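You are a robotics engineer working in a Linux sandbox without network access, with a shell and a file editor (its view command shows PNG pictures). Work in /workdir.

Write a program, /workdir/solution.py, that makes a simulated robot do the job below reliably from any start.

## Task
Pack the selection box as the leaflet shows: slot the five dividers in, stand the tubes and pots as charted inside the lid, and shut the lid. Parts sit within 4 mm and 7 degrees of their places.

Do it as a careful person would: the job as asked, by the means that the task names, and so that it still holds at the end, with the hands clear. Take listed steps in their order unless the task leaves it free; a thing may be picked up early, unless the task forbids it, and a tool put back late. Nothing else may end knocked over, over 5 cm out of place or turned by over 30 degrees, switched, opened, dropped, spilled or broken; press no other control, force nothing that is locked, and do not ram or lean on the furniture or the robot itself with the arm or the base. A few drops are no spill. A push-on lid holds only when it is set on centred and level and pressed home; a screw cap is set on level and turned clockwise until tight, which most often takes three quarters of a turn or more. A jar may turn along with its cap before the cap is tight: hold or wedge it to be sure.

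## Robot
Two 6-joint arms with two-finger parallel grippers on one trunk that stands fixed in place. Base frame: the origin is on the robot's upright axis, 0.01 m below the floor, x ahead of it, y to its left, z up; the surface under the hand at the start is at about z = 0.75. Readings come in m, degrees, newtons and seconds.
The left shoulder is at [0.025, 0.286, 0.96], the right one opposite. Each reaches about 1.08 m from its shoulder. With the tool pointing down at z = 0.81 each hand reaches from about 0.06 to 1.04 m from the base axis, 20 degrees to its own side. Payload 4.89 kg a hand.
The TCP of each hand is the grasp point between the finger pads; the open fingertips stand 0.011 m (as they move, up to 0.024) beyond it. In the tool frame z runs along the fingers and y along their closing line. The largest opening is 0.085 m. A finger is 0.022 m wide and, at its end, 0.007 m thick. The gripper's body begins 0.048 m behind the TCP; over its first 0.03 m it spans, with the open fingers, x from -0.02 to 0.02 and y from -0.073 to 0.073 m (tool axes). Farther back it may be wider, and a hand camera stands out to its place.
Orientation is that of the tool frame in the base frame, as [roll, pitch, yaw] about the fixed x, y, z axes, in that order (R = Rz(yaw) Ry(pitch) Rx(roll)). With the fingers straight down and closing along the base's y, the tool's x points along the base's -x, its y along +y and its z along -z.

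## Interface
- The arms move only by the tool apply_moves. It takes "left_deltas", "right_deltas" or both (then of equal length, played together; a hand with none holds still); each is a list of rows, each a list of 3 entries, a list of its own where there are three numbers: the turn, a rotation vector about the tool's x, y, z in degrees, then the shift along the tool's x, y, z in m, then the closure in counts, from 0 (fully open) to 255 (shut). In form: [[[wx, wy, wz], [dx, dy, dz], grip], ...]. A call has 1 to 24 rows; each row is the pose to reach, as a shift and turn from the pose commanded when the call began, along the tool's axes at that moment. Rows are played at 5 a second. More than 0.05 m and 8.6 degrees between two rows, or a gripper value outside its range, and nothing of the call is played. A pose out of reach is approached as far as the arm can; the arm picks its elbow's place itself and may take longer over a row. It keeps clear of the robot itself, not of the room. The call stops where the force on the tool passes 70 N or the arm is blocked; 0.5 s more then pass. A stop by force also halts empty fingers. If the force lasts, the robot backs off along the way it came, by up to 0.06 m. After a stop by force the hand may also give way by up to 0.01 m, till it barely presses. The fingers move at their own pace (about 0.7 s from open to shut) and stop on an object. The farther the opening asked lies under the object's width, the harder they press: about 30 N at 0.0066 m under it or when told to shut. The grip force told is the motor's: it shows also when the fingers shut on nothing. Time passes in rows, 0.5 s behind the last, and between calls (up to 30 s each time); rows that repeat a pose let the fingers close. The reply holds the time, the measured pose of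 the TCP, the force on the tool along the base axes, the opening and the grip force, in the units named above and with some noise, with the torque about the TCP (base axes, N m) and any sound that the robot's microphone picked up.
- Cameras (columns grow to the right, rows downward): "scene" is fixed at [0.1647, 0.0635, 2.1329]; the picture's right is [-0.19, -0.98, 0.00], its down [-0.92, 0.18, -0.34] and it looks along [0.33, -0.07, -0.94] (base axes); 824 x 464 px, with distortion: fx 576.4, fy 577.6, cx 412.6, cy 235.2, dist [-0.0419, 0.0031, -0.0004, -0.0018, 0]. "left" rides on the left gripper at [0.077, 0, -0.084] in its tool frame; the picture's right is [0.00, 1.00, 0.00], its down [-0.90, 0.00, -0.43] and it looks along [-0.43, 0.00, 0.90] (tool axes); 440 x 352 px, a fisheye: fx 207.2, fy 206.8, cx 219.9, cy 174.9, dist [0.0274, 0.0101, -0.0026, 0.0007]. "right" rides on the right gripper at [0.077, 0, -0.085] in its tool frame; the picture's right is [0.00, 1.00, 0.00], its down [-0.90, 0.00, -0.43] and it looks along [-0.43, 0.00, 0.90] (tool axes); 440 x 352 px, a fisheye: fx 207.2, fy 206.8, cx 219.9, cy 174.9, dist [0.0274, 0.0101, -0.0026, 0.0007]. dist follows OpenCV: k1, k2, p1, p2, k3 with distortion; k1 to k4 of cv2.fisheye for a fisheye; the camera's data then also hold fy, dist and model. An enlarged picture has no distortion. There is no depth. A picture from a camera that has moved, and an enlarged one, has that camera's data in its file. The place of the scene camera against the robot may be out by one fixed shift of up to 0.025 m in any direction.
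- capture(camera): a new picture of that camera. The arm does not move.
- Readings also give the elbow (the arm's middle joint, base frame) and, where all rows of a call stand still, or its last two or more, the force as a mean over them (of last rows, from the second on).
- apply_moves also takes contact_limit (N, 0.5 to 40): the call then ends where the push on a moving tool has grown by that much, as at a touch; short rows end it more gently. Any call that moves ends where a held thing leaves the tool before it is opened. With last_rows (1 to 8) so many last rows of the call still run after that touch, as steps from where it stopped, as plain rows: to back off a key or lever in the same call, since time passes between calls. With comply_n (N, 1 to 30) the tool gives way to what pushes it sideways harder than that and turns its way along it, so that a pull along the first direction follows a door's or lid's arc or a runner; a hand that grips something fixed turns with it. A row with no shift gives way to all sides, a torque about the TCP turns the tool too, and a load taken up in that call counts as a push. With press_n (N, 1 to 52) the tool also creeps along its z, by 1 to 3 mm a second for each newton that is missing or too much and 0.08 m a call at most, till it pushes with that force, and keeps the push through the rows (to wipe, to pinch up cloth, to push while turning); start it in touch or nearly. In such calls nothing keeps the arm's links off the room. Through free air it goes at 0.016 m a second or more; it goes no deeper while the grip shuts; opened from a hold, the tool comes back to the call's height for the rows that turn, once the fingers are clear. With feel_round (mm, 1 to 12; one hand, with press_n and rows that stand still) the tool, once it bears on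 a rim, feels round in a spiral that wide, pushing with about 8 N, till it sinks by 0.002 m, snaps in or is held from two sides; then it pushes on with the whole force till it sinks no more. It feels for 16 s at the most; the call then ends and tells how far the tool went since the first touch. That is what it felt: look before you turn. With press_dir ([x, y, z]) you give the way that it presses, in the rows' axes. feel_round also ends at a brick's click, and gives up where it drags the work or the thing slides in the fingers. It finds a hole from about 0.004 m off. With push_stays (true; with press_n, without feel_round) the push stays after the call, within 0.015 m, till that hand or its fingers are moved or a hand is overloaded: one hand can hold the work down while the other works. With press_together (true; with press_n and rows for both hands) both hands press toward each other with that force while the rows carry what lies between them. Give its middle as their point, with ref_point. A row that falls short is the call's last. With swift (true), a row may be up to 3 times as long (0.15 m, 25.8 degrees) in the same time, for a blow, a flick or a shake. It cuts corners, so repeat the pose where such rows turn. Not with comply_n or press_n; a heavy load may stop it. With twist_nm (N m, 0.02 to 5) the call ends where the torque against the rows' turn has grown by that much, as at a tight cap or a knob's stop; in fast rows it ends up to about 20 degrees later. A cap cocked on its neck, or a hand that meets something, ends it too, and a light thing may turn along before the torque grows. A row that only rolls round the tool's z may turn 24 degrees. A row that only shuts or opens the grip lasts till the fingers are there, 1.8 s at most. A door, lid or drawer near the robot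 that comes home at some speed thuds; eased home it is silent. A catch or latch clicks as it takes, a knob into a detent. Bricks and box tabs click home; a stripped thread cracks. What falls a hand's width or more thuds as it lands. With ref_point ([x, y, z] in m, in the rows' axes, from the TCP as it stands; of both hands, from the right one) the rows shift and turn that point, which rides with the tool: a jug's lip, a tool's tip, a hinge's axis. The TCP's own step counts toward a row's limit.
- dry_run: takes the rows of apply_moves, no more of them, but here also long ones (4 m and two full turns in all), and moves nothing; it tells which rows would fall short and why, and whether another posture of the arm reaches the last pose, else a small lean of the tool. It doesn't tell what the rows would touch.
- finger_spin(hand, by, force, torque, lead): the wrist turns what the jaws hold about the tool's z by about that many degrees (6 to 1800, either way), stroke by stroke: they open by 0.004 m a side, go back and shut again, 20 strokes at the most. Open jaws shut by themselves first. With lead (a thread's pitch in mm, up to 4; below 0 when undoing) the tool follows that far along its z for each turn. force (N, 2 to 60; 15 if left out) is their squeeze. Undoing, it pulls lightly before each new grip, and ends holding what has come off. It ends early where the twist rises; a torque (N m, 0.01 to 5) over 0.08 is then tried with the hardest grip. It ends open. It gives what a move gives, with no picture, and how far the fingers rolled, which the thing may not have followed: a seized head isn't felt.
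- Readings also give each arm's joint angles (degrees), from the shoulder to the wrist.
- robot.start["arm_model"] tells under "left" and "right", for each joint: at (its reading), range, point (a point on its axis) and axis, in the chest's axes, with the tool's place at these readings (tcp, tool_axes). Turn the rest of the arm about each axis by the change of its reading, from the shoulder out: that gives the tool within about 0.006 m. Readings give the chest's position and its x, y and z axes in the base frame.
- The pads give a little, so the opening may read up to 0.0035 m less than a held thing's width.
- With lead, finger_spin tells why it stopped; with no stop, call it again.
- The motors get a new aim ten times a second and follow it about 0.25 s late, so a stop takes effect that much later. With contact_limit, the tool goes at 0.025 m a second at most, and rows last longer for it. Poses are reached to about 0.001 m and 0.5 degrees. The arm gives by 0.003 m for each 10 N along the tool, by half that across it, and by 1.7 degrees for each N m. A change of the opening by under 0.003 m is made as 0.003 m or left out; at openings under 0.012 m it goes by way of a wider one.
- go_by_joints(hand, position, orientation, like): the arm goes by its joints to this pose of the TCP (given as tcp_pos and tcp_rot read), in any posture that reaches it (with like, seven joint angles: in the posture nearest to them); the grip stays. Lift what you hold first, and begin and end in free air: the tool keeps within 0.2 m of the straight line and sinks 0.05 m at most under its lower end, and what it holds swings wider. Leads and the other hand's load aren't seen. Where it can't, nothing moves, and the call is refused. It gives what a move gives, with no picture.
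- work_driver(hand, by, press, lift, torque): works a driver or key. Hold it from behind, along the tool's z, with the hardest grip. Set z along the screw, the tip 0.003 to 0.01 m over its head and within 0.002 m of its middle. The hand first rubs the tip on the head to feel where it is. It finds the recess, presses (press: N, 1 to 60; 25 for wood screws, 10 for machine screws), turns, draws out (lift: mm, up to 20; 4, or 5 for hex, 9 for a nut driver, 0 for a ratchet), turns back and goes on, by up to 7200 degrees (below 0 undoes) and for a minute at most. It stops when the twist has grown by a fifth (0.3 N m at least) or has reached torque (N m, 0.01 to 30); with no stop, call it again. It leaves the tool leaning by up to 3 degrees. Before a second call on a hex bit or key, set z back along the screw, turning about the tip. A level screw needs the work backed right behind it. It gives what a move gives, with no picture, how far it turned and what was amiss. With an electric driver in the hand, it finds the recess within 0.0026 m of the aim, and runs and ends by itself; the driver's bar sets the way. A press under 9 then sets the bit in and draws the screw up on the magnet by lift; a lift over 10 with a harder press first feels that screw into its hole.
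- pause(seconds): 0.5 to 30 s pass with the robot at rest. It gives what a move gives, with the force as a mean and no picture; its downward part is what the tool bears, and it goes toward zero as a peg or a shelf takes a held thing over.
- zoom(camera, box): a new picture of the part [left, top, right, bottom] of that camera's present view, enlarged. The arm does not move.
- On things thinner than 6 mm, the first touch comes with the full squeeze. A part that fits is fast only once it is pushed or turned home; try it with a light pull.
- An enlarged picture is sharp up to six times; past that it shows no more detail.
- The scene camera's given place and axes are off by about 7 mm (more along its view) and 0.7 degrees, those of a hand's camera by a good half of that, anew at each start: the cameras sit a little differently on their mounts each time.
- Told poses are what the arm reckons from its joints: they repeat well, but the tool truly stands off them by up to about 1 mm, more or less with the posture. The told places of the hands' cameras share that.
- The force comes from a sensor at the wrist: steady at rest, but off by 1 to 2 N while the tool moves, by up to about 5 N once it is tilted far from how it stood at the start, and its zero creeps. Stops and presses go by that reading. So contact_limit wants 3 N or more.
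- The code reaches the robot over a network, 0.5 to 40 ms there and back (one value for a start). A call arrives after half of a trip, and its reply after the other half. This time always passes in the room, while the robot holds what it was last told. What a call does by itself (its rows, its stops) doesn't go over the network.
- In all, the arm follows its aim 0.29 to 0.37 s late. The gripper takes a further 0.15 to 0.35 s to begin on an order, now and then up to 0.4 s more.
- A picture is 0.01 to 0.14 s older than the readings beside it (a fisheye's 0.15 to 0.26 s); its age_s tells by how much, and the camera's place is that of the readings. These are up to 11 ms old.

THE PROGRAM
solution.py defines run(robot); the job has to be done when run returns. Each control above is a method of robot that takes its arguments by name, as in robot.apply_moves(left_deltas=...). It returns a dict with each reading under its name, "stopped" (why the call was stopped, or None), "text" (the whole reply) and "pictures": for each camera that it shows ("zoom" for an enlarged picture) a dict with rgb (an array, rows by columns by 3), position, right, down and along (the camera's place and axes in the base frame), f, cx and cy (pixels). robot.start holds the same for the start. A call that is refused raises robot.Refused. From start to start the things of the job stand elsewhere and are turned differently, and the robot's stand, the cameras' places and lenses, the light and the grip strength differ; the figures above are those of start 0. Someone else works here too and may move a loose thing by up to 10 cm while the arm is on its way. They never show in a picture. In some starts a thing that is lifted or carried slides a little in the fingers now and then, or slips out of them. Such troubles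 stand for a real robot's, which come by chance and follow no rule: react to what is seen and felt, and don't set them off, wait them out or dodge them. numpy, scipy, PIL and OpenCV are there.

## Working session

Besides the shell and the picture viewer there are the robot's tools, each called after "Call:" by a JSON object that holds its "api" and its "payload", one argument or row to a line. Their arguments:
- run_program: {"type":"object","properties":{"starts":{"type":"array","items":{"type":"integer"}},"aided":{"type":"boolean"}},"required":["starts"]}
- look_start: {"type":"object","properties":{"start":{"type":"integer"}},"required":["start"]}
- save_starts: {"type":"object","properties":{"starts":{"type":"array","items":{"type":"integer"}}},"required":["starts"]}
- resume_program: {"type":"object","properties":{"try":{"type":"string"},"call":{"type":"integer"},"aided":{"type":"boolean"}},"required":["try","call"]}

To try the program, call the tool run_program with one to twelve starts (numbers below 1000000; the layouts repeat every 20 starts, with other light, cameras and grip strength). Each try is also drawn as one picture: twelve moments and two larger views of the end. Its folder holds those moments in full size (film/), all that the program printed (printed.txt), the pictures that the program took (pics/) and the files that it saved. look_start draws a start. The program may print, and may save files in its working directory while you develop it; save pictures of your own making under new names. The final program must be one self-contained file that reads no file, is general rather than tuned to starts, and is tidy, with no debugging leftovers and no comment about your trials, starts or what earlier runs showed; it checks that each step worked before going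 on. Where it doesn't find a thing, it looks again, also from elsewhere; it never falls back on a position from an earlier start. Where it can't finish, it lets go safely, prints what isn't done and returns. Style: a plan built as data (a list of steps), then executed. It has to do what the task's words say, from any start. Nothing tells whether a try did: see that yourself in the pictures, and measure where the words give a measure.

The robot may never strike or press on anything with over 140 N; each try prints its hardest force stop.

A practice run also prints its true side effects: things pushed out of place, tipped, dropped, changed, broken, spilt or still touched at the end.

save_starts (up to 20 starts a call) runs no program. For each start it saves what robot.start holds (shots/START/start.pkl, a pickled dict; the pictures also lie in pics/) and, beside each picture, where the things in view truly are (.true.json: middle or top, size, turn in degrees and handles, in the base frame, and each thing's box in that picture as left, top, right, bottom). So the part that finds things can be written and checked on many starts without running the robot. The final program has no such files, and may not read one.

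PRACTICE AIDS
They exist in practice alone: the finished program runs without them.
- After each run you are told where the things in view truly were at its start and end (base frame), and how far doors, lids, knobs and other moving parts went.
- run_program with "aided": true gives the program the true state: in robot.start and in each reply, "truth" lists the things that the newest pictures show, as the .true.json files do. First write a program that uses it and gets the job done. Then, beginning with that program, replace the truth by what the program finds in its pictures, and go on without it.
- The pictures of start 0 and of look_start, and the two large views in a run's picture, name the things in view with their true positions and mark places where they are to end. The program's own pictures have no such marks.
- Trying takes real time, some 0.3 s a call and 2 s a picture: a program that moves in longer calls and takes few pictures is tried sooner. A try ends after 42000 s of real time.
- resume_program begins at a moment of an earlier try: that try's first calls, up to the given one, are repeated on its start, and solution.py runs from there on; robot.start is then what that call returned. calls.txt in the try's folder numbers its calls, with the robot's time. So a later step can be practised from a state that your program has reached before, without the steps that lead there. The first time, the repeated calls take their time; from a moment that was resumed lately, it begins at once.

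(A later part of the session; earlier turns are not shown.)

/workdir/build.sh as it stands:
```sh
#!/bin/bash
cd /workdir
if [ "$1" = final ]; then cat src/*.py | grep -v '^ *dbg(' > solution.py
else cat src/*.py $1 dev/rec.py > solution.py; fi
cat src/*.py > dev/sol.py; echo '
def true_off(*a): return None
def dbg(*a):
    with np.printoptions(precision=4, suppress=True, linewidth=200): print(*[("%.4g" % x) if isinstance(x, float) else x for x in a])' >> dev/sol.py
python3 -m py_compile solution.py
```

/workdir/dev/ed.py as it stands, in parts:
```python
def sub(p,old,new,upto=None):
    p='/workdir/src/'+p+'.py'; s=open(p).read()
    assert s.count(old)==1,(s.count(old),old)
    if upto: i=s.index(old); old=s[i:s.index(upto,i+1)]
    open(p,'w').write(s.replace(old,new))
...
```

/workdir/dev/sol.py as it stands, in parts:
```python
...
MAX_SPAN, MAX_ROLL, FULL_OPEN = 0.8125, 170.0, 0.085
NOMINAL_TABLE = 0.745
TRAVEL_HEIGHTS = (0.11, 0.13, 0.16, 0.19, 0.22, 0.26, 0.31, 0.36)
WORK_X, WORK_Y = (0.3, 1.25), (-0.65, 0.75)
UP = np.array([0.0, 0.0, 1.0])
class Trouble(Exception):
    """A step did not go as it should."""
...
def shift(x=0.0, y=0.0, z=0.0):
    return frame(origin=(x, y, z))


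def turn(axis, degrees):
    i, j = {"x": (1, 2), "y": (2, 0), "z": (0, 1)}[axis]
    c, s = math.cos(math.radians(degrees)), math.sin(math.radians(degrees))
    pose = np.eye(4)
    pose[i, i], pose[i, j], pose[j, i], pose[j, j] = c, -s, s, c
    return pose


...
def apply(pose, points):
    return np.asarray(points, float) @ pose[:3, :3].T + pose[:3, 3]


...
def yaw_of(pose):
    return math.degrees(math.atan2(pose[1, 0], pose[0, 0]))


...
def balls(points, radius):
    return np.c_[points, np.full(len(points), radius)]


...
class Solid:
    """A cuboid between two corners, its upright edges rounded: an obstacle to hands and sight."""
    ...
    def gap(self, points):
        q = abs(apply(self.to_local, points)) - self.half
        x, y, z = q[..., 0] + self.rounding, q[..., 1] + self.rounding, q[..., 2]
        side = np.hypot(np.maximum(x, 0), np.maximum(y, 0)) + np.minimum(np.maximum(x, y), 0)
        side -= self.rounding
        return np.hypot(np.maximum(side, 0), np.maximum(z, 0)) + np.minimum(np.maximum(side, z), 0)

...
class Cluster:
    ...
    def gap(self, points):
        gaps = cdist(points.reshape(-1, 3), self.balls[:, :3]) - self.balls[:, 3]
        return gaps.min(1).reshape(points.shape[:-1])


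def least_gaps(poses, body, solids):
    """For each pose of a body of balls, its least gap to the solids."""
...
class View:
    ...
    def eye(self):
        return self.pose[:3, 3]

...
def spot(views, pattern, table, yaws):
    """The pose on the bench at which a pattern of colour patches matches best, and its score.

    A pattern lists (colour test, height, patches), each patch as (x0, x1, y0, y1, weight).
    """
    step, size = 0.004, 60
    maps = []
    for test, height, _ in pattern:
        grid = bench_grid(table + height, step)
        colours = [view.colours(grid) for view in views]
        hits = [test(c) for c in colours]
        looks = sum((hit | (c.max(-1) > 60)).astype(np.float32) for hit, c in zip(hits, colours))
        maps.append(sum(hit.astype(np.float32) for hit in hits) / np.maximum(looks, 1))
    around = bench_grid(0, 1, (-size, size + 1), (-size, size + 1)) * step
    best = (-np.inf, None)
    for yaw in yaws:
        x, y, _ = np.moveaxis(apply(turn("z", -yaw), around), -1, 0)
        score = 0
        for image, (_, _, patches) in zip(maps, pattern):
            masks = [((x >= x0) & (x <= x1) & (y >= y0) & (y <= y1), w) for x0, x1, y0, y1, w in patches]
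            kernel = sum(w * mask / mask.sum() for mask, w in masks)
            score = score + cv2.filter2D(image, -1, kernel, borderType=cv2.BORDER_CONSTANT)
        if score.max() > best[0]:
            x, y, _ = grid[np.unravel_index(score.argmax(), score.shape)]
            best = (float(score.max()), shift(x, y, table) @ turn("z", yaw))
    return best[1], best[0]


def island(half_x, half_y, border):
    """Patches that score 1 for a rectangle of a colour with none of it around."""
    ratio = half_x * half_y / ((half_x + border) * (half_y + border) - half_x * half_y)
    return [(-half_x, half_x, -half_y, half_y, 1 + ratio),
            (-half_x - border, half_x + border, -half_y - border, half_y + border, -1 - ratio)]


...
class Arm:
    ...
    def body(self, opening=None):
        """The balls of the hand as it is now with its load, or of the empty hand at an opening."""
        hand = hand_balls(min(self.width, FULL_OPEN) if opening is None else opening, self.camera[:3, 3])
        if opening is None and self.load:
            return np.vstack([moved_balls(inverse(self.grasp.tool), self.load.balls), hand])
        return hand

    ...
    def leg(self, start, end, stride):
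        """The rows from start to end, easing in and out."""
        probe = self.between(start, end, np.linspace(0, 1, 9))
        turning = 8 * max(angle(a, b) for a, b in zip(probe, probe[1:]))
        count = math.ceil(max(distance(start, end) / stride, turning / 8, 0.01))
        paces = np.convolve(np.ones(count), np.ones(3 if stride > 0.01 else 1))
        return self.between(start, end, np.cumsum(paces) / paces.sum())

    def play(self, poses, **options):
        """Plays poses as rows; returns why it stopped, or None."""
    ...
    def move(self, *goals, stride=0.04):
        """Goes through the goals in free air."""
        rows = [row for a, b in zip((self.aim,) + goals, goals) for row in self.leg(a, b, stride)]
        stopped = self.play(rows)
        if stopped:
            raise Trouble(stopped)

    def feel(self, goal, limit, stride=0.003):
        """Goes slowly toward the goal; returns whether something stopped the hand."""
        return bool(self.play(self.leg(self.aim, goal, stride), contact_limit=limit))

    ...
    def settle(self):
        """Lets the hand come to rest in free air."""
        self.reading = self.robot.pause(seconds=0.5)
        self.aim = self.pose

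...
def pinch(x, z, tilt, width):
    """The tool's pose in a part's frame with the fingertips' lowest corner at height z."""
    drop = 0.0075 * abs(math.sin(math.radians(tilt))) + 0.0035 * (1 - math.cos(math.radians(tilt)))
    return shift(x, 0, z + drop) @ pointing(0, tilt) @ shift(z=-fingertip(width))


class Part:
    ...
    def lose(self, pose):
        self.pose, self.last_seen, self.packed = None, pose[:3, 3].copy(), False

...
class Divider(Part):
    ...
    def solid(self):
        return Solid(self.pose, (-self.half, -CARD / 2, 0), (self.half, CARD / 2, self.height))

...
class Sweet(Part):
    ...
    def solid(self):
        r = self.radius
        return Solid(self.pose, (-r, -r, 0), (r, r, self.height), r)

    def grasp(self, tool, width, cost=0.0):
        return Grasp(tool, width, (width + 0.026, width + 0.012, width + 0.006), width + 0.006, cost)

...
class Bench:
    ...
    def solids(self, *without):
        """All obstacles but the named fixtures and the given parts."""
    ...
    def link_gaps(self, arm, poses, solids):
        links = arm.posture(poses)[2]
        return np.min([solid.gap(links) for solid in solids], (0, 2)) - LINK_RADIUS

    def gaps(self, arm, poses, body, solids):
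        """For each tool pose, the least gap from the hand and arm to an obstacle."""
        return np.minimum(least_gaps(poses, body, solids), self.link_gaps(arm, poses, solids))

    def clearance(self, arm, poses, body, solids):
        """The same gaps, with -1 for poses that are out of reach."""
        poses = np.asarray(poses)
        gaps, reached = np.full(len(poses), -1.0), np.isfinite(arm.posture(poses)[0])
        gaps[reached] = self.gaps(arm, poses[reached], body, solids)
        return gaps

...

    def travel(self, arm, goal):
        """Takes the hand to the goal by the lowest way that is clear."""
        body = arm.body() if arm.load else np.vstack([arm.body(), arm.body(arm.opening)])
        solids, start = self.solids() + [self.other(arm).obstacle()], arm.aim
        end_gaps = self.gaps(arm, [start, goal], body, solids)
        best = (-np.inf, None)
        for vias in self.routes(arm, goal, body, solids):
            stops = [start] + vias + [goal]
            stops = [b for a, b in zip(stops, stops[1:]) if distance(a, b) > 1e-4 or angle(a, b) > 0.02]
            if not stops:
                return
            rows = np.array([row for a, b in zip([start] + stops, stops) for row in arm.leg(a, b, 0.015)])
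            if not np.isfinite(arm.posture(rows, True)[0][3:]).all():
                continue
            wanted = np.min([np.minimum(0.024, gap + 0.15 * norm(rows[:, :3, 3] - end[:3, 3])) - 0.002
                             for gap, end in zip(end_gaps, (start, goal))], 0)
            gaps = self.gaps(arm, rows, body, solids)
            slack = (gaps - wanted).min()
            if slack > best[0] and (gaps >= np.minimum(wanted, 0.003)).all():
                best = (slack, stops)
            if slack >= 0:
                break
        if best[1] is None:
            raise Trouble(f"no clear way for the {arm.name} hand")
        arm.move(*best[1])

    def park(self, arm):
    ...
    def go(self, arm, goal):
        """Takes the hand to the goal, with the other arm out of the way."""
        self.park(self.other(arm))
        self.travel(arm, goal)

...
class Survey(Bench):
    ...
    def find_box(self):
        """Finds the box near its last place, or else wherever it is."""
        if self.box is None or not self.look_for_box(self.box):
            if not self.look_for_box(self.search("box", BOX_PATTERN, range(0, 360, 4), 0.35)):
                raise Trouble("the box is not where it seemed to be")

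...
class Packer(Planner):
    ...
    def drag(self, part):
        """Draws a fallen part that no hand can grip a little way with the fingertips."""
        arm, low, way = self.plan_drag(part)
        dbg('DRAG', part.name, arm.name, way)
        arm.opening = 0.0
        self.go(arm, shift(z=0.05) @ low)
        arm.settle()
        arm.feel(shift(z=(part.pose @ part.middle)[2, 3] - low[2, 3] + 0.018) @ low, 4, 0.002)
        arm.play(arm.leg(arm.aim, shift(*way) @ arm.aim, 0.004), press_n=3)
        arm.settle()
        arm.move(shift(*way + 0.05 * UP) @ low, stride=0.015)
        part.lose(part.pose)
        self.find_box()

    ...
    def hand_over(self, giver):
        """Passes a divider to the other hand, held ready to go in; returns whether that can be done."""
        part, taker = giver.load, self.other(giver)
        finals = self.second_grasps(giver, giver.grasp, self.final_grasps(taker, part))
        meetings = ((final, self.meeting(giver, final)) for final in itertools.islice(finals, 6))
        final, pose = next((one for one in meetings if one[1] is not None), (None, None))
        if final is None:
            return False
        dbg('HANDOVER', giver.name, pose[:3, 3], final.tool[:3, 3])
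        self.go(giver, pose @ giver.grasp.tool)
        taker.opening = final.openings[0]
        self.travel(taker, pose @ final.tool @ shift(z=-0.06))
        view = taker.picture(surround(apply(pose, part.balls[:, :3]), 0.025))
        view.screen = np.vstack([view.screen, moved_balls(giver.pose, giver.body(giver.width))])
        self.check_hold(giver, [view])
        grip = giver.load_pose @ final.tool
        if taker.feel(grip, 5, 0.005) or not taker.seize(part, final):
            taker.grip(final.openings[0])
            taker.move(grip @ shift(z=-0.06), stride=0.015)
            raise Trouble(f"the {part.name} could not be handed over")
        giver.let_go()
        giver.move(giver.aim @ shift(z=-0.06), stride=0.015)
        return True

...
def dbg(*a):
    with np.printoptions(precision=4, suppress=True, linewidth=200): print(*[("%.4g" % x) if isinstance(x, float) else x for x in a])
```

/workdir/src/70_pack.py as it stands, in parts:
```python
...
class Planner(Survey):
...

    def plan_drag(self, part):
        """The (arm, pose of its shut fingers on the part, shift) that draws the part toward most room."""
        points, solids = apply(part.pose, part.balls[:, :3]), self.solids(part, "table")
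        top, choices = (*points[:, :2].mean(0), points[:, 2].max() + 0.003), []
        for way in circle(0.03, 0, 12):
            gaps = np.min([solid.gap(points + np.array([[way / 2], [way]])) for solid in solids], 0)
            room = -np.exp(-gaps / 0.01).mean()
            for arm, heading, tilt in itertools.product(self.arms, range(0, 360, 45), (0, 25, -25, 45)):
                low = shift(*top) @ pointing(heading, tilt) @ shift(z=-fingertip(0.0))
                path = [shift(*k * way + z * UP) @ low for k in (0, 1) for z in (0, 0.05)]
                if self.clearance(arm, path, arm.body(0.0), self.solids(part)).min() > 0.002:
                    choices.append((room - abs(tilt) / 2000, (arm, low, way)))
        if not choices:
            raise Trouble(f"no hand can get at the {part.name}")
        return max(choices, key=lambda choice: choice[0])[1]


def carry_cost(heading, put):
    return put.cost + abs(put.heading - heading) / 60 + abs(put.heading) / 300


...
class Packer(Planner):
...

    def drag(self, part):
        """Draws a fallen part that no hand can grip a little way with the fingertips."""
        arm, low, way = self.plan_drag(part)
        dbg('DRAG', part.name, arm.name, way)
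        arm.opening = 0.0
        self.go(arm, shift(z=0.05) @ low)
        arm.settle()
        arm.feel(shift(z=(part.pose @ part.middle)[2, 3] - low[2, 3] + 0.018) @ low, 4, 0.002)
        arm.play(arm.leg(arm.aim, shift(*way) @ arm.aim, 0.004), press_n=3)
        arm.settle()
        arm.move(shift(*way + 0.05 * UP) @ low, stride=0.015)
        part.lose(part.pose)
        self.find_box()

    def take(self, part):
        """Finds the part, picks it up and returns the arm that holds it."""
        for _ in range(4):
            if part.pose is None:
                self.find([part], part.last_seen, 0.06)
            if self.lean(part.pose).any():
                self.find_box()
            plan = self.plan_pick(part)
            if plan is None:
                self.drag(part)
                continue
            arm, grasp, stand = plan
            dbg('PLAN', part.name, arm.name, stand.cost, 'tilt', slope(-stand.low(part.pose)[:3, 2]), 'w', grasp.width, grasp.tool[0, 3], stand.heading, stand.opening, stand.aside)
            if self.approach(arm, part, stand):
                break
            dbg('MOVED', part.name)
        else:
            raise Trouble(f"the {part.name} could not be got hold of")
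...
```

```bash
cd /workdir && python3 - <<'E'
import sys
sys.path.insert(0,'dev'); from ed import *
sub(G,'''NOMINAL_TABLE = 0.745
''','''NOMINAL_TABLE = 0.745
CLUTTER = 0.1       # how high other people's things may stand; the arms' links keep above it
''')
sub(B,'''        return np.minimum(least_gaps(poses, body, solids), self.link_gaps(arm, poses, solids))
''','''        clutter = Solid(np.eye(4), (-1, -2, 0), (2, 2, self.table + CLUTTER))
        return np.minimum(least_gaps(poses, body, solids), self.link_gaps(arm, poses, solids + [clutter]))
''')
sub(K,'''        self.go(giver, pose @ giver.grasp.tool)
        taker.opening = final.openings[0]
        self.travel(taker, pose @ final.tool @ shift(z=-0.06))
''','''        self.go(giver, pose @ giver.grasp.tool)
        taker.opening = final.openings[0]
        way = self.way_to(taker, pose @ final.tool @ shift(z=-0.06))
        if not way:
            return False
        taker.move(*way)
''')
sub(B,'''    def travel(self, arm, goal):
        """Takes the hand to the goal by the lowest way that is clear."""
''','''    def way_to(self, arm, goal):
        """The stops of the lowest clear way for the hand to the goal, or None."""
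''')
sub(B,'''            if not stops:
                return
''','''            if not stops:
                return []
''')
sub(B,'''        if best[1] is None:
            raise Trouble(f"no clear way for the {arm.name} hand")
        arm.move(*best[1])
''','''        return best[1]

    def travel(self, arm, goal):
        way = self.way_to(arm, goal)
        if way is None:
            raise Trouble(f"no clear way for the {arm.name} hand")
        if way:
            arm.move(*way)
''')
sub(K,'''        arm.play(arm.leg(arm.aim, shift(*way) @ arm.aim, 0.004), press_n=3)
''','''        arm.play([arm.aim] * 4 + arm.leg(arm.aim, shift(*way) @ arm.aim, 0.002), press_n=6)
''')
E
./build.sh dev/e6.py && python3 dev/t12.py $(cat /tmp/hard) 2>&1 | cut -c1-200 | tail -20
```

```text
runs/016_start1/locate181.pkl [-0.006 -0.006  0.034] {('l', 0.028, 0.0): 60, ('r', 0.028, 0.0): 74, ('l', 0.0272, 0.0): 15, ('r', 0.0272, 0.0): 14} ('right', [0.028, 0.0, 1.154, 4.145, 0.0]) 1s
runs/016_start1/locate349.pkl [-0.003  0.024  0.026] {('l', 0.028, 0.0): 47, ('r', 0.028, 0.0): 45} ('right', [0.028, 0.0, 4.969, 43.514, 0.0]) 7s
runs/016_start2/locate355.pkl [0.026 0.014 0.044] {} ('drag', array([-0.00097728, -0.02998408,  0.        ])) 17s
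runs/016_start6/locate86.pkl [-0.004 -0.014  0.015] {('l', 0.0027, 42): 17, ('r', 0.0027, 42): 17, ('l', 0.0027, -42): 17, ('r', 0.0027, -42): 17} ('left', [0.003, 42.0, 1.055, 0.743, 0.0]) 4s
runs/016_start7/locate164.pkl [-0.349 -0.052  0.006] {} ('drag', array([-0.02874339, -0.00859172,  0.        ])) 12s
runs/016_start8/locate108.pkl [0.037 0.023 0.035] {} ('right', [0.028, 0.0, 1.804, 3.261, 0.025]) 8s
runs/016_start8/locate130.pkl [-0.012  0.011  0.027] {('r', 0.0027, 0.0): 2, ('l', 0.0027, 20): 2, ('r', 0.0027, 20): 3, ('l', 0.0027, -20): 2, ('r', 0.0027, -20): 2, ('l', 0.0027, 42): 5, ('r', 0.002
```

Call:
{"api": "resume_program", "payload": {
  "try": "016_start7",
  "call": 249,
  "aided": true
}}

```text
start 7: the program ran to its end; ended at 641 s after 86 calls; force stops 0; side effects: none; picture: runs/022_start7/film.png
truly, at the start (base frame, m): selection box middle [0.741, 0.078, 0.754], turned -76.0 degrees; long divider middle [0.734, 0.396, 0.76], turned -48.0 degrees; short divider middle [0.625, 0.38, 0.76], turned 42.0 degrees; short divider middle [0.653, 0.349, 0.76], turned 42.0 degrees; short divider middle [0.68, 0.319, 0.76], turned 42.0 degrees; short divider middle [0.708, 0.289, 0.76], turned 42.0 degrees; green straw tube middle [0.739, -0.255, 0.76], turned -80.0 degrees; purple straw tube middle [0.968, 0.051, 0.76], turned -138.0 degrees; red straw tube middle [0.812, -0.184, 0.76], turned -161.0 degrees; orange straw tube middle [0.718, -0.102, 0.76], turned 133.0 degrees; yellow straw tube middle [0.916, -0.039, 0.76], turned 127.0 degrees; red sherbet pot middle [0.66, -0.097, 0.76], turned -88.0 degrees; orange sherbet pot middle [0.871, 0.057, 0.76], turned 27.0 degrees; yellow sherbet pot middle [1.016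, -0.083, 0.76], turned -92.0 degrees; green sherbet pot middle [0.636, 0.072, 0.76], turned 79.0 degrees; purple sherbet pot middle [0.856, -0.133, 0.76], turned 79.0 degrees
truly, at the end (base frame, m): selection box middle [0.742, 0.078, 0.754], turned -77.0 degrees; long divider middle [0.742, 0.077, 0.756], turned -77.0 degrees; short divider middle [0.603, 0.42, 0.744], turned 41.0 degrees; short divider middle [0.725, 0.146, 0.756], turned 13.0 degrees; short divider middle [0.736, 0.1, 0.756], turned 14.0 degrees; short divider middle [0.747, 0.054, 0.756], turned 14.0 degrees; green straw tube middle [0.739, -0.255, 0.76], turned -80.0 degrees; purple straw tube middle [0.968, 0.051, 0.76], turned -138.0 degrees; red straw tube middle [0.812, -0.184, 0.76], turned -161.0 degrees; orange straw tube middle [0.718, -0.102, 0.76], turned 133.0 degrees; yellow straw tube middle [0.916, -0.039, 0.76], turned 127.0 degrees; red sherbet pot middle [0.66, -0.097, 0.76], turned -88.0 degrees; yellow sherbet pot middle [1.016, -0.083, 0.76], turned -92.0 degrees; green sherbet pot middle [0.636, 0.072, 0.76], turned 79.0 degrees; purple sherbet pot middle [0.856, -0.133, 0.76], turned 79.0 degrees; teal t-shirt middle [0.542, 0.755, 0.741], its own corners (two of the hem, then the upper outer ends) [[0.338, 0.512, 0.74], [0.244, 0.865, 0.741], [0.595, 1.053, 0.741], [0.736, 0.522, 0.741]], the middle of its top edge [0.759, 0.813, 0.74], 100% lying open
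truly, parts that move: selection box lid turns from 0 (shut) to 112 (open) degrees: 112.6 at the start, 112.6 to 112.6 on the way, 112.6 at the end
slot in short divider 4: the fingers missed the short divider
slot in short divider 4: the fingers missed the short divider
slot in short divider 4: the fingers missed the short divider
slot in short divider 4: the fingers missed the short divider
Not done: slot in short divider 4
```

Call:
{"api": "resume_program", "payload": {
  "try": "016_start6",
  "call": 86,
  "aided": true
}}

```text
start 6: the program ran to its end; ended at 253 s after 54 calls; force stops 0; side effects: none; picture: runs/023_start6/film.png
truly, at the start (base frame, m): selection box middle [0.622, 0.041, 0.762], turned 95.0 degrees; long divider middle [0.709, 0.317, 0.768], turned -88.0 degrees; short divider middle [0.615, 0.375, 0.768], turned 2.0 degrees; short divider middle [0.616, 0.334, 0.768], turned 2.0 degrees; short divider middle [0.618, 0.293, 0.768], turned 2.0 degrees; short divider middle [0.619, 0.252, 0.768], turned 2.0 degrees; green straw tube middle [0.759, 0.082, 0.768], turned 18.0 degrees; purple straw tube middle [0.664, -0.223, 0.768], turned -103.0 degrees; red straw tube middle [0.84, 0.027, 0.768], turned 32.0 degrees; orange straw tube middle [0.73, -0.294, 0.768], turned -142.0 degrees; yellow straw tube middle [0.663, -0.298, 0.768], turned 111.0 degrees; red sherbet pot middle [0.832, -0.27, 0.768], turned -103.0 degrees; orange sherbet pot middle [0.556, -0.22, 0.768], turned 64.0 degrees; yellow sherbet pot middle [0.725, -0.078, 0.768], turned -14.0 degrees; green sherbet pot middle [0.771, -0.137, 0.768], turned -117.0 degrees; purple sherbet pot middle [0.462, -0.046, 0.768], turned -176.0 degrees
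truly, at the end (base frame, m): selection box middle [0.619, 0.043, 0.762], turned 94.0 degrees; long divider middle [0.619, 0.043, 0.764], turned -86.0 degrees; short divider middle [0.615, 0.375, 0.768], turned 2.0 degrees; short divider middle [0.616, 0.334, 0.768], turned 2.0 degrees; short divider middle [0.618, 0.293, 0.768], turned 2.0 degrees; short divider middle [0.619, 0.252, 0.768], turned 2.0 degrees; green straw tube middle [0.759, 0.082, 0.768], turned 18.0 degrees; purple straw tube middle [0.664, -0.223, 0.768], turned -103.0 degrees; red straw tube middle [0.84, 0.027, 0.768], turned 32.0 degrees; orange straw tube middle [0.73, -0.294, 0.768], turned -142.0 degrees; yellow straw tube middle [0.663, -0.298, 0.768], turned 111.0 degrees; red sherbet pot middle [0.832, -0.27, 0.768], turned -103.0 degrees; orange sherbet pot middle [0.556, -0.22, 0.768], turned 64.0 degrees; yellow sherbet pot middle [0.725, -0.078, 0.768], turned -14.0 degrees; green sherbet pot middle [0.771, -0.137, 0.768], turned -117.0 degrees; purple sherbet pot middle [0.462, -0.046, 0.768], turned -176.0 degrees
The box is packed and shut.
```

```bash
cd /workdir && grep -v "cand\|fit_box" runs/022_start7/log.txt | cut -c1-200 | sed -n 1,80p; ls runs/022_start7/pics | grep png; sed -n 1,198p src/40_parts.py
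```

```text
[3] DRAG short divider left [-0.015  0.026  0.   ]
[7]    ! apply_moves stopped in row 12 (left hand): the force on the tool changed by as much as was asked; the  {}
[13] lid 112.6 0.9811 104
[16] patches short divider [[0.6416 0.3795]]
[25] LOCATE short divider 1569 111.9 TRUE [-0.   0.8  0.8] tilt 110
[25] confirm 0.8646 415
[25] PLAN short divider left 1.86 tilt 0.7176 w 0.02723 -0.0301 40.88 0.035 [0. 0. 0.]
[28] refit short divider [-0.3746 -0.3221] 0.7875 126 TRUE [-0.3  0.2  0.3] tilt 110
[30]    ! apply_moves stopped in row 7 (left hand): the force on the tool changed by as much as was asked; the c {}
[30] gripped True 0.01787 0.0361 0
[31] FAIL slot in short divider 4 the fingers missed the short divider
[34] patches short divider [[0.6487 0.3699]]
[43] LOCATE short divider 1317 68.2 TRUE [-0.2  0.9 -0.4] tilt 110
[43] confirm 0.7521 361
[43] PLAN short divider left 1.825 tilt 0.3659 w 0.02723 -0.01505 41.09 0.035 [0. 0. 0.]
[46] refit short divider [-0.2983 -0.2465] 0.8625 138 TRUE [-0.  -0.4 -0.1] tilt 110
[48]    ! apply_moves stopped in row 6 (left hand): the force on the tool changed by as much as was asked; the c {}
[48] gripped True 0.01844 0.0361 0.1
[49] FAIL slot in short divider 4 the fingers missed the short divider
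[52] patches short divider [[0.6484 0.3702]]
[61] LOCATE short divider 1325 110.4 TRUE [-0.   0.7  0.2] tilt 109
[61] confirm 0.7542 362
[61] PLAN short divider left 1.814 tilt 0.4175 w 0.02723 -0.0301 41.27 0.035 [0. 0. 0.]
[64] refit short divider [-0.0925 -0.2089] 0.825 132 TRUE [0.  0.4 0.1] tilt 109
[66]    ! apply_moves stopped in row 7 (left hand): the force on the tool changed by as much as was asked; the c {}
[66] gripped True 0.01848 0.0361 0
[67] FAIL slot in short divider 4 the fingers missed the short divider
[70] patches short divider [[0.6487 0.3697]]
[79] LOCATE short divider 1336 69.02 TRUE [-0.2  1.2  0.1] tilt 109
[79] confirm 0.7521 361
[79] PLAN short divider left 1.815 tilt 0.4206 w 0.02723 -0.0301 41.33 0.035 [0. 0. 0.]
[82] refit short divider [ 0.0649 -0.0325] 0.8063 129 TRUE [-0.5 -0.7 -0.3] tilt 109
[84]    ! apply_moves stopped in row 6 (left hand): the force on the tool changed by as much as was asked; the c {}
[84] gripped True 0.01915 0.0361 0.1
[85] FAIL slot in short divider 4 the fingers missed the short divider
[86] cpu 45.93
293_left.png
294_right.png
305_zoom.png
308_zoom.png
311_zoom.png
314_zoom.png
318_zoom.png
321_zoom.png
327_zoom.png
330_zoom.png
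334_zoom.png
337_zoom.png
340_zoom.png
346_zoom.png
350_zoom.png
353_zoom.png
356_zoom.png
359_zoom.png
366_zoom.png
369_zoom.png
372_zoom.png
375_zoom.png
378_zoom.png


# ---------------------------------------------------------------- parts

@dataclass
class Grasp:
    tool: np.ndarray        # the tool's pose in the part's frame
    width: float
    openings: tuple         # to come down with, the roomiest first
    release: float
    cost: float = 0.0
    squeeze: float = 0.008
    graze: float = 0.0      # how early the fingertips may meet what the part lies on
    askew: float = 0.0      # how far the part leans between the fingers till they shut and right it

    def before_shutting(self):
        pivot = shift(z=fingertip(self.width) - 0.0065)
        return replace(self, tool=self.tool @ pivot @ turn("x", self.askew) @ inverse(pivot))


def pinch(x, z, tilt, width):
    """The tool's pose in a part's frame with the fingertips' lowest corner at height z."""
    drop = 0.0075 * abs(math.sin(math.radians(tilt))) + 0.0035 * (1 - math.cos(math.radians(tilt)))
    return shift(x, 0, z + drop) @ pointing(0, tilt) @ shift(z=-fingertip(width))


class Part:
    """Something to be packed. Its pose is None as long as it is not known."""
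    pose, last_seen, place, packed, height = None, None, None, False, 0.0

    def lose(self, pose):
        self.pose, self.last_seen, self.packed = None, pose[:3, 3].copy(), False

    @property
    def fallen(self):
        return self.pose is not None and slope(self.pose[:3, 2]) > 10

    @property
    def middle(self):
        return shift(z=self.height / 2)


class Divider(Part):
    height, yaws, colour_test = DIVIDER_HEIGHT, (0, 180), staticmethod(is_card)

    def __init__(self, name, half):
        self.name, self.half = name, half
        faces = (-CARD / 2, CARD / 2)
        corners = np.vstack([lattice((-half, half), faces, (0.004, self.height)),
                             lattice((0.002 - half, half - 0.002), faces, [0])])
        self.shapes = [Shape(corners, (is_pale, is_card))]
        along = np.linspace(0.002 - half, half - 0.002, 15 + int(100 * half))
        self.balls = balls(lattice(along, [0], (0.002, self.height - 0.002)), 0.0015)
        step = 2 * half / len(along)
        self.skin = np.array(
            [(x, y, z, 0, np.sign(y) * step * 0.007, 0) for x in along for y in faces
             for z in (0.0015, 0.009, 0.019, 0.0265)]
            + [(x, 0, z, 0, 0, way * step * CARD) for x in along for z, way in ((0, -1), (self.height, 1))])
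        if half == LONG_HALF:
            self.notches = lattice(PITCH * np.arange(-1.5, 2), [0], np.arange(0.018, 0.027, 0.001))
        else:
            self.notches = lattice([0], [0], np.arange(0.002, 0.011, 0.001))

    def solid(self):
        return Solid(self.pose, (-self.half, -CARD / 2, 0), (self.half, CARD / 2, self.height))

    def flipped(self, pose):
        return pose @ self.middle @ turn("x", 180) @ inverse(self.middle)

    def grasps(self):
        """By its faces from above, beside the notches, best with one end under the camera."""
        offsets = (0, -0.045) if self.half == LONG_HALF else (-0.021, 0.021)
        return [Grasp(pinch(x, 0.013, tilt, CARD), CARD, (0.022,), 0.013, 30 * abs(self.half + x - 0.07))
                for x in offsets for tilt in (0, 7, -7, 14, -14, 22, -22, 30, -30)]

    def odd_grasps(self):
        """By its faces from any side, or lightly by its long edges: for one that has fallen."""
        end = self.half - 0.015
        offsets = np.linspace(-end, end, 7 if self.half == LONG_HALF else 5)
        faces = [pinch(x, 0.015, tilt, CARD) for x in offsets for tilt in (0, 30, -30, 55, -55)]
        faces += [self.middle @ turn("y", 90) @ pinch(0, end, tilt, CARD) for tilt in (0, 20, -20)]
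        grasps = [Grasp(tool, CARD, (0.022, 0.013), 0.022) for tool in faces]
        grasps += [Grasp(pinch(x, 0.015, tilt, CARD), CARD, (0.022,), 0.022, abs(lean) / 10, askew=lean)
                   for x in offsets for tilt in (0, 20, -20) for lean in (20, -20, 42, -42)]
        for roll, x, tilt in itertools.product((0, 20, -20), offsets, (0, 20, -20, 40, -40)):
            width, depth = abs(turn("z", roll)[:2, :2]) @ (self.height, CARD)
            tool = self.middle @ turn("x", 90 + roll) @ pinch(x, -0.0027 - depth / 2, tilt, width)
            grasps.append(Grasp(tool, width, (0.042, 0.035), 0.038, 0.5 + abs(roll) / 10, 0.0045, 0.0055))
        return [replace(grasp, tool=flip @ grasp.tool)
                for grasp in grasps for flip in (np.eye(4), self.flipped(turn("z", 180)))]

    def attitudes(self):
        """The ways to leave it on the bench, the better kind first: flat, or about to fall flat."""
        flat = [shift(z=CARD / 2) @ turn("x", 90) @ inverse(self.middle)]
        leaning = [shift(z=0.0125) @ turn("x", roll) @ inverse(self.middle) for roll in (35, 145)]
        return [[turn("z", yaw) @ pose for yaw in range(0, 360, 45) for pose in flat + leaning]]

    def confirm(self, views, pose, screens):
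        """Its pose as its edges and notches show it, near the one given; or None."""
        fit = max((fit_outline(views, self.shapes, guess, (0.002,) * 3 + (4,) * 3, 0.003, screens, guess @ self.middle)
                   for guess in (pose, self.flipped(pose))), key=lambda one: self.notched(views, one.pose))
        dbg('confirm', fit.share, fit.count)
        return fit.pose if fit.share > 0.4 else None

    def notched(self, views, pose):
        """How clearly the views show notches where the pose has them."""
        def contrast(view, x):
            left, middle, right = (view.colours(apply(pose @ shift(x + aside), self.notches))[0]
                                   for aside in (-0.007, 0, 0.007))
            return np.minimum(norm(middle - left), norm(middle - right)).mean()
        return sum(max(contrast(view, x) for x in np.linspace(-0.0024, 0.0024, 7))
                   * abs(unit(view.eye - pose[:3, 3]) @ pose[:3, 1]) for view in views)


class Sweet(Part):
    """A tube or a pot; its frame's origin is in the middle of its foot."""
    yaws = range(0, 360, 15)

    def __init__(self, kind, colour):
        self.name, self.kind, self.colour_test = f"{colour} {kind}", kind, IS_COLOUR[colour]
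        self.radius, self.height = r, h = (0.0145, 0.044) if kind == "tube" else (0.0163, 0.0426)
        cap = [circle(r, h - 0.0075), circle(r - 0.0002, h - 0.0005), circle(r - 0.0007, h)]
        tests = (self.colour_test,)
        if kind == "tube":
            self.shapes = [Shape(np.vstack(cap + [circle(0.0125, 0.004)]), tests, (0, 0.035)),
                           Shape(circle(0.009, h), (is_pale,), screen=Solid(np.eye(4), (-r, -r, 0), (r, r, h + 0.0007)))]
            bands = [(0.0125, z, 0.0078, 0) for z in (0.007, 0.015, 0.023, 0.031)] + [(0.012, h, 0, 0.0055)]
        else:
            self.shapes = [Shape(np.vstack(cap + [circle(0.0135, 0)]), tests, (0.0015, 0.034))]
            bands = [(0.0133 + 0.07 * z, z, 0.006, 0) for z in (0.002, 0.0095, 0.028, 0.033)]
            bands += [(0.0125, h, 0, 0.008), (0.004, h, 0, 0.008), (0.01, 0, 0, -0.009)]
        bands += [(r, h - 0.006, 0.004, 0), (r, h - 0.0015, 0.004, 0)]
        self.skin = np.vstack([np.c_[circle(radius, z, 16), circle(wall, top, 16) * radius * math.pi / 8]
                               for radius, z, wall, top in bands])
        self.balls = np.vstack([balls(circle(r - 0.003, z, 8), 0.003) for z in (0.003, h / 2, h - 0.003)])

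    def solid(self):
        r = self.radius
        return Solid(self.pose, (-r, -r, 0), (r, r, self.height), r)

    def grasp(self, tool, width, cost=0.0):
        return Grasp(tool, width, (width + 0.026, width + 0.012, width + 0.006), width + 0.006, cost)

    def grasps(self):
        """By its cap, so that in the box the fingers stay over the dividers."""
        width = 2 * self.radius
        return [self.grasp(pinch(0.003 * np.sign(tilt), DIVIDER_HEIGHT + 0.003, tilt, width), width)
                for tilt in (0, 8, -8, 16, -16, 24, -24)]

    def odd_grasps(self):
        """Aslant by its cap or its body, or by its ends: for one that lies, or stands far off."""
        def across(z, tilt, width, turned=0):
            axes = shift(z=z) @ turn("x", turned) @ pointing(0, tilt)
            return axes @ shift(z=0.004 - fingertip(width)), width
        by_cap = itertools.product((24, 32, 39, 46, 53, 60, 75, 90), (1, -1))
        by_foot = itertools.product((0.003, 0.016), (100, 120, 135, 150), (1, -1))
        return ([self.grasp(*across(0.033, side * tilt, 2 * self.radius)) for tilt, side in by_cap]
                + [self.grasp(*across(z, side * tilt, self.radius + 0.0135), 1) for z, tilt, side in by_foot]
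                + [self.grasp(*across(self.height / 2, 0, self.height, turned), 1) for turned in (90, -90)])

    def attitudes(self):
        """The ways to leave it on the bench, the better kind first: standing, or lying."""
        lying = shift(z=self.radius) @ turn("y", 90) @ inverse(self.middle)
        return [[np.eye(4)], [turn("z", yaw) @ lying for yaw in range(0, 360, 90)]]

    def confirm(self, views, pose, screens):
        """The pose if the cap's edge shows there; or None."""
        fit = fit_outline(views, self.shapes[:1], pose, (0.001,) * 3 + (0,) * 3, 0.002, screens)
        dbg('confirm', fit.share, fit.count)
        return pose if fit.share > 0.25 else None


def cap_candidates(view, height):
    """Places at which the view shows something like a cap: (kind, colour, point)."""
    step = 0.0015
    coarse = bench_grid(height, 0.02).reshape(-1, 3)
    shown = coarse[view.frames(coarse)]
    if len(shown) < 2:
        return
    low, high = shown.min(0) - 0.03, shown.max(0) + 0.03
    grid = bench_grid(height, step, (low[0], high[0]), (low[1], high[1]))
    colours = view.colours(grid)
    radii = norm(bench_grid(0, 1, (-17, 18), (-17, 18))) * step

    def fill(mask, inner, outer):
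        ring = (radii >= inner) & (radii <= outer)
        return cv2.filter2D(mask.astype(np.float32), -1, ring / ring.sum())

    pale = fill(is_pale(colours), 0, 0.006)
    for colour, test in IS_COLOUR.items():
        mask = test(colours)
        spill = fill(mask, 0.019, 0.025)
        for kind, score, least in (("pot", fill(mask, 0, 0.0145), 0.88),
                                   ("tube", np.minimum(fill(mask, 0.0102, 0.0135), pale), 0.65)):
            count, labels = cv2.connectedComponents(((score > least) & (spill < 0.5)).astype(np.uint8))
            for label in range(1, count):
                blob = labels == label
                yield kind, colour, grid[blob][(score - spill)[blob].argmax()]
```

```bash
cd /workdir && sed -n 40,171p src/10_geometry.py; cat dev/t12.py; cat /tmp/hard
```

```text
# ---------------------------------------------------------------- geometry

def frame(rotation=np.eye(3), origin=(0, 0, 0)):
    pose = np.eye(4)
    pose[:3, :3], pose[:3, 3] = rotation, origin
    return pose


def shift(x=0.0, y=0.0, z=0.0):
    return frame(origin=(x, y, z))


def turn(axis, degrees):
    i, j = {"x": (1, 2), "y": (2, 0), "z": (0, 1)}[axis]
    c, s = math.cos(math.radians(degrees)), math.sin(math.radians(degrees))
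    pose = np.eye(4)
    pose[i, i], pose[i, j], pose[j, i], pose[j, j] = c, -s, s, c
    return pose


def nudge(six):
    """The pose of a shift and a rotation vector."""
    return frame(cv2.Rodrigues(np.radians(six[3:]))[0], six[:3])


def inverse(pose):
    return frame(pose[:3, :3].T, -pose[:3, :3].T @ pose[:3, 3])


def apply(pose, points):
    return np.asarray(points, float) @ pose[:3, :3].T + pose[:3, 3]


def norm(vectors):
    return np.linalg.norm(vectors, axis=-1)


def unit(vectors):
    return vectors / np.maximum(norm(vectors), 1e-12)[..., None]


def wrap(degrees):
    return (degrees + 180) % 360 - 180


def yaw_of(pose):
    return math.degrees(math.atan2(pose[1, 0], pose[0, 0]))


def distance(a, b):
    return float(norm(a[:3, 3] - b[:3, 3]))


def angle(a, b):
    return math.degrees(math.acos(np.clip((np.sum(a[:3, :3] * b[:3, :3]) - 1) / 2, -1, 1)))


def slope(vector):
    """The angle between a unit vector and straight up."""
    return math.degrees(math.acos(np.clip(vector[2], -1, 1)))


def pointing(heading, tilt=0.0):
    """Fingers down, the camera looking toward the heading; a tilt swings the fingers that way."""
    return turn("z", heading) @ turn("y", 180 - tilt)


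def lattice(xs, ys, zs):
    return np.array(list(itertools.product(xs, ys, zs)), float)


def circle(radius, z, count=48):
    t = np.linspace(0, 2 * math.pi, count, endpoint=False)
    return np.c_[radius * np.cos(t), radius * np.sin(t), np.full(count, z)]


def balls(points, radius):
    return np.c_[points, np.full(len(points), radius)]


def moved_balls(pose, some):
    return np.c_[apply(pose, some[:, :3]), some[:, 3]]


class Solid:
    """A cuboid between two corners, its upright edges rounded: an obstacle to hands and sight."""

    def __init__(self, pose, low, high, rounding=0.0):
        low, high = np.array(low, float), np.array(high, float)
        self.to_local = inverse(pose @ shift(*(low + high) / 2))
        self.half, self.rounding = abs(high - low) / 2, rounding

    def gap(self, points):
        q = abs(apply(self.to_local, points)) - self.half
        x, y, z = q[..., 0] + self.rounding, q[..., 1] + self.rounding, q[..., 2]
        side = np.hypot(np.maximum(x, 0), np.maximum(y, 0)) + np.minimum(np.maximum(x, y), 0)
        side -= self.rounding
        return np.hypot(np.maximum(side, 0), np.maximum(z, 0)) + np.minimum(np.maximum(side, z), 0)

    def entry(self, eye, rays):
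        """How far along each unit ray from the eye the solid begins (inf where the ray misses)."""
        start, rays = apply(self.to_local, eye), rays @ self.to_local[:3, :3].T + 1e-9
        a, b = (-self.half - 0.001 - start) / rays, (self.half + 0.001 - start) / rays
        enter, leave = np.minimum(a, b).max(-1), np.maximum(a, b).min(-1)
        return np.where((enter < leave) & (leave > 0), enter, np.inf)

    def hides(self, eye, points):
        return self.entry(eye, unit(points - eye)) < norm(points - eye) - 0.004


class Cluster:
    """An obstacle made of balls."""

    def __init__(self, some):
        self.balls = some

    def gap(self, points):
        gaps = cdist(points.reshape(-1, 3), self.balls[:, :3]) - self.balls[:, 3]
        return gaps.min(1).reshape(points.shape[:-1])


def least_gaps(poses, body, solids):
    """For each pose of a body of balls, its least gap to the solids."""
    poses = np.asarray(poses)
    centres = body[:, :3] @ np.swapaxes(poses[..., :3, :3], -1, -2) + poses[..., None, :3, 3]
    reach = (norm(body[:, :3]) + body[:, 3]).max() + 0.05
    gaps = np.full(poses.shape[:-2], 0.05)
    for solid in solids:
        near = solid.gap(poses[..., :3, 3]) < reach
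        gaps[near] = np.minimum(gaps[near], (solid.gap(centres[near]) - body[:, 3]).min(-1))
from t11 import *
import time,collections
def scene(f):
    p,V,part,D=load(f); d=sol.dbg; sol.dbg=lambda *a:None
    c='/tmp/pose_%s'%f.replace('/','_')
    if not os.path.exists(c): pose=p.pose_in(V,part,D['near']); pickle.dump(LAST[0] if pose is None else pose,open(c,'wb'))
    part.pose=pickle.load(open(c,'rb')); sol.dbg=d
    p.landmarks=np.array([x.pose[:2,3] for x in p.parts if x.pose is not None]+list(p.box_points()[:,:2])+[(.55,-.25),(.85,-.25)])
    if isinstance(part,Divider):
        part.place=shift(z=BOX_FLOOR) if part.half==LONG_HALF else shift(1.5*PITCH,0,BOX_FLOOR)@turn('z',90)
        if distance(part.pose,p.holder)<.13 and part.half!=LONG_HALF:
            for k,d in enumerate([d for d in p.dividers[1:] if d is not part]): d.pose=p.box@shift((k-1.5)*PITCH,0,BOX_FLOOR)@turn('z',90)
    else: part.place=shift(0,-PITCH/2,BOX_FLOOR)
    return p,V,part
if __name__=='__main__':
    rows=[]
    for f in sys.argv[1:]:
        p,V,part=scene(f); rows.append(draw(V,part,part.pose,250)); n=collections.Counter()
        for g in part.grasps()+part.odd_grasps():
            for a in p.arms: n[a.name[0],float(round(g.width,4)),g.askew]+=len(p.stands(a,part,part.pose,g.before_shutting(),g.openings,UPRIGHT))
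        t=time.time()
        try: a,g,st=p.plan_pick(part); r=(a.name,np.round([g.width,g.askew,st.cost,slope(-st.low(part.pose)[:3,2]),norm(st.aside)],3).tolist())
        except TypeError as e: r=('drag',p.plan_drag(part)[2]@p.box[:3,:3])
        print(f,apply(inverse(p.box),(part.pose@part.middle)[:3,3]).round(3),{k:v for k,v in n.items() if v},r,'%.0fs'%(time.time()-t))
    if len(rows)%2: rows.append(rows[0]*0)
    cv2.imwrite('/tmp/m.png',np.vstack([np.hstack(rows[i:i+2]) for i in range(0,len(rows),2)])[...,::-1])
runs/016_start1/locate181.pkl runs/016_start1/locate349.pkl runs/016_start2/locate355.pkl runs/016_start6/locate86.pkl runs/016_start7/locate164.pkl runs/016_start8/locate108.pkl runs/016_start8/locate130.pkl
```

```bash
cd /workdir && python3 - <<'E'
import sys
sys.path.insert(0,'dev'); from ed import *
sub(K,'''    def plan_drag(self, part):''','''    def plan_push(self, part):
        """The (arm, pose of its shut fingers beside the part, shift) that pushes the part toward most room."""
        points, others = apply(part.pose, part.balls[:, :3]), self.solids(part, "table")
        middle = points.mean(0)

        def crowding(axes):
            moved = points + np.array([[0.02 * axes[:3, 0]], [0.04 * axes[:3, 0]]])
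            return np.exp(-np.min([solid.gap(moved) for solid in others], 0) / 0.01).mean()

        for axes in sorted((turn("z", yaw_of(part.pose) + yaw) for yaw in range(0, 360, 30)), key=crowding):
            back = ((points - middle) @ axes[:3, 0]).min() - 0.02
            behind = shift(*middle[:2], max(middle[2] - 0.004, self.table + 0.001)) @ axes @ shift(back)
            for tilt, aside, heading, arm in itertools.product((0, 25, -25, 45), (0, 0.005, -0.005),
                                                               (90, -90, 0, 180), self.arms):
                low, way = behind @ shift(y=aside) @ turn("z", heading) @ pinch(0, 0, tilt, 0.0), 0.05 * axes[:3, 0]
                path = [shift(*k * way + z * UP) @ low for k in (0, 0.5, 1) for z in (0, 0.05)]
                if self.clearance(arm, path, arm.body(0.0), others).min() > 0.002:
                    return arm, low, way
        raise Trouble(f"no hand can get at the {part.name}")


def carry_cost''', upto='def carry_cost')
sub(K,'''    def drag(self, part):''','''    def push(self, part):
        """Pushes a fallen part that no hand can grip a little way with the fingertips."""
        arm, low, way = self.plan_push(part)
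        dbg('PUSH', part.name, arm.name, way)
        arm.opening = 0.0
        self.go(arm, shift(z=0.05) @ low)
        arm.settle()
        if arm.feel(low, 4, 0.002):
            arm.move(shift(z=0.001) @ arm.aim, stride=0.003)
        arm.feel(shift(*way) @ arm.aim, 4)
        arm.move(shift(z=0.05) @ arm.aim, stride=0.015)
        part.lose(shift(*way) @ part.pose)
        self.find_box()

    def take''', upto='    def take')
sub(K,'self.drag(part)','self.push(part)')
E
cat dev/ed.py; grep -n "def carry_cost\|def take" src/70_pack.py; sed -i 's/plan_drag/plan_push/' dev/t12.py; ./build.sh dev/e6.py && python3 dev/t12.py runs/016_start2/locate355.pkl runs/016_start7/locate164.pkl 2>&1 | cut -c1-200 | tail -20
```

```text
def sub(p,old,new,upto=None):
    p='/workdir/src/'+p+'.py'; s=open(p).read()
    assert s.count(old)==1,(s.count(old),old)
    if upto: i=s.index(old); old=s[i:s.index(upto,i+1)]
    open(p,'w').write(s.replace(old,new))
G,V,A,P,B,S,K='10_geometry 20_vision 30_arm 40_parts 50_bench 60_survey 70_pack'.split()
224:def carry_costdef carry_cost(heading, put):
271:    def take    def take(self, part):  File "solution.py", line 1581
    def carry_costdef carry_cost(heading, put):
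                      ^^^^^^^^^^
SyntaxError: expected '('
```

```bash
cd /workdir && sed -i 's/^def carry_costdef carry_cost/def carry_cost/; s/^    def take    def take/    def take/' src/70_pack.py && ./build.sh dev/e6.py && python3 dev/t12.py runs/016_start2/locate355.pkl runs/016_start7/locate164.pkl 2>&1 | cut -c1-200 | tail -20
```

```text
Traceback (most recent call last):
  File "/workdir/dev/t12.py", line 22, in <module>
    try: a,g,st=p.plan_pick(part); r=(a.name,np.round([g.width,g.askew,st.cost,slope(-st.low(part.pose)[:3,2]),norm(st.aside)],3).tolist())
         ^^^^^^
TypeError: cannot unpack non-iterable NoneType object

During handling of the above exception, another exception occurred:

Traceback (most recent call last):
  File "/workdir/dev/t12.py", line 23, in <module>
    except TypeError as e: r=('drag',p.plan_push(part)[2]@p.box[:3,:3])
                                     ~~~~~~~~~~~^^^^^^
  File "/workdir/dev/sol.py", line 1578, in plan_push
    raise Trouble(f"no hand can get at the {part.name}")
sol.Trouble: no hand can get at the orange pot
```

```bash
cd /workdir && grep -v "cand\|fit_box" runs/020_start2/log.txt | cut -c1-160 | head -24; python3 - <<'E'
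import sys
sys.path.insert(0,'dev'); from ed import *
sub(K,'''            behind = shift(*middle[:2], max(''','''            behind = shift(*middle[:2]) @ axes @ shift(back)
            for tilt, z, aside, heading, arm in itertools.product((0, 25, -25, 45), heights, (0, 0.005, -0.005),
                                                                  (90, -90, 0, 180), self.arms):
                low, way = behind @ shift(y=aside) @ turn("z", heading) @ pinch(0, z, tilt, 0.0), 0.05 * axes[:3, 0]
                path = [shift(*k * way + rise * UP) @ low for k in (0, 0.5, 1) for rise in (0, 0.05)]
''', upto='                if self.clearance(arm, path, arm.body(0.0), others)')
sub(K,'''        middle = points.mean(0)

        def crowding''','''        middle = points.mean(0)
        heights = np.unique(np.maximum((middle[2] - 0.004, points[:, 2].max() - 0.006), self.table + 0.001))

        def crowding''')
E
./build.sh dev/e6.py && python3 dev/t12.py runs/016_start2/locate355.pkl runs/016_start7/locate164.pkl 2>&1 | cut -c1-200 | tail -20
```

```text
[6] patches orange pot [[0.6228 0.0413]]
[16] LOCATE orange pot 650 83.28 TRUE [ 0.8  0.1 -0.6] tilt 85
[16] DRAG orange pot left [-0.03  0.    0.  ]
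[21]    ! apply_moves stopped in row 9 (left hand): the force on the tool changed by as much as was asked; the c {}
[27] lid 117.5 0.8478 78
[31] patches orange pot [[0.5974 0.0475]]
[41] LOCATE orange pot 936.6 84.88 TRUE [-0.2 -1.4 -1.2] tilt 86
[41] PLAN orange pot left 2.563 tilt 52.88 w 0.0326 0.009974 -16.08 0.0586 [0. 0. 0.]
[44] refit orange pot [-0.5148  0.1979] 0.9375 90 TRUE [-1.3 -0.6 -1.8] tilt 86
[48] gripped False 0.0003525 0.032 25
[49] ASIDE orange pot [0.48   0.01   0.7453] 0 31.98
[52] in_hand orange pot [-0.4757  0.5111 -0.5429] 0.1722 0.9219 118 was [-0.1 -0.2 -1.7] tilt 1 TRUE [ 0.4 -0.7 -1.2] tilt 1
[55]    ! apply_moves stopped in row 15 (left hand): the force on the tool changed by as much as was asked; the  {}
[55] seat [ 0.4162 -0.6177  0.5767] 0.032
[57] PLAN orange pot left 0.8 tilt 0 w 0.0326 -2.795e-18 45 0.0586 [0. 0. 0.]
[62] gripped False 0.000612 0.0323 24.8
[68] in_hand orange pot [-0.1426  0.2003 -0.1951] 0.889 0.9302 80 was [ 0.1 -0.  -1. ] tilt 0 TRUE [-0.1 -0.3 -0.8] tilt 0
[71]    ! apply_moves stopped in row 15 (left hand): the force on the tool changed by as much as was asked; the  {}
[71] seat [ 0.2211  0.0258 -0.0823] 0.0323
[75] refit orange pot [-0.1922 -0.0509] 0.7798 85 TRUE [ 0.   0.3 -0.6] tilt 0
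[75] PLACED orange pot [ 0.1  0.1 -0.6] tilt 0 True
[76] cpu 39.79
runs/016_start2/locate355.pkl [0.026 0.014 0.044] {} ('drag', array([ 0.01421395, -0.04793708,  0.        ])) 15s
runs/016_start7/locate164.pkl [-0.349 -0.052  0.006] {} ('drag', array([ 0.02391811, -0.04390813,  0.        ])) 11s
```

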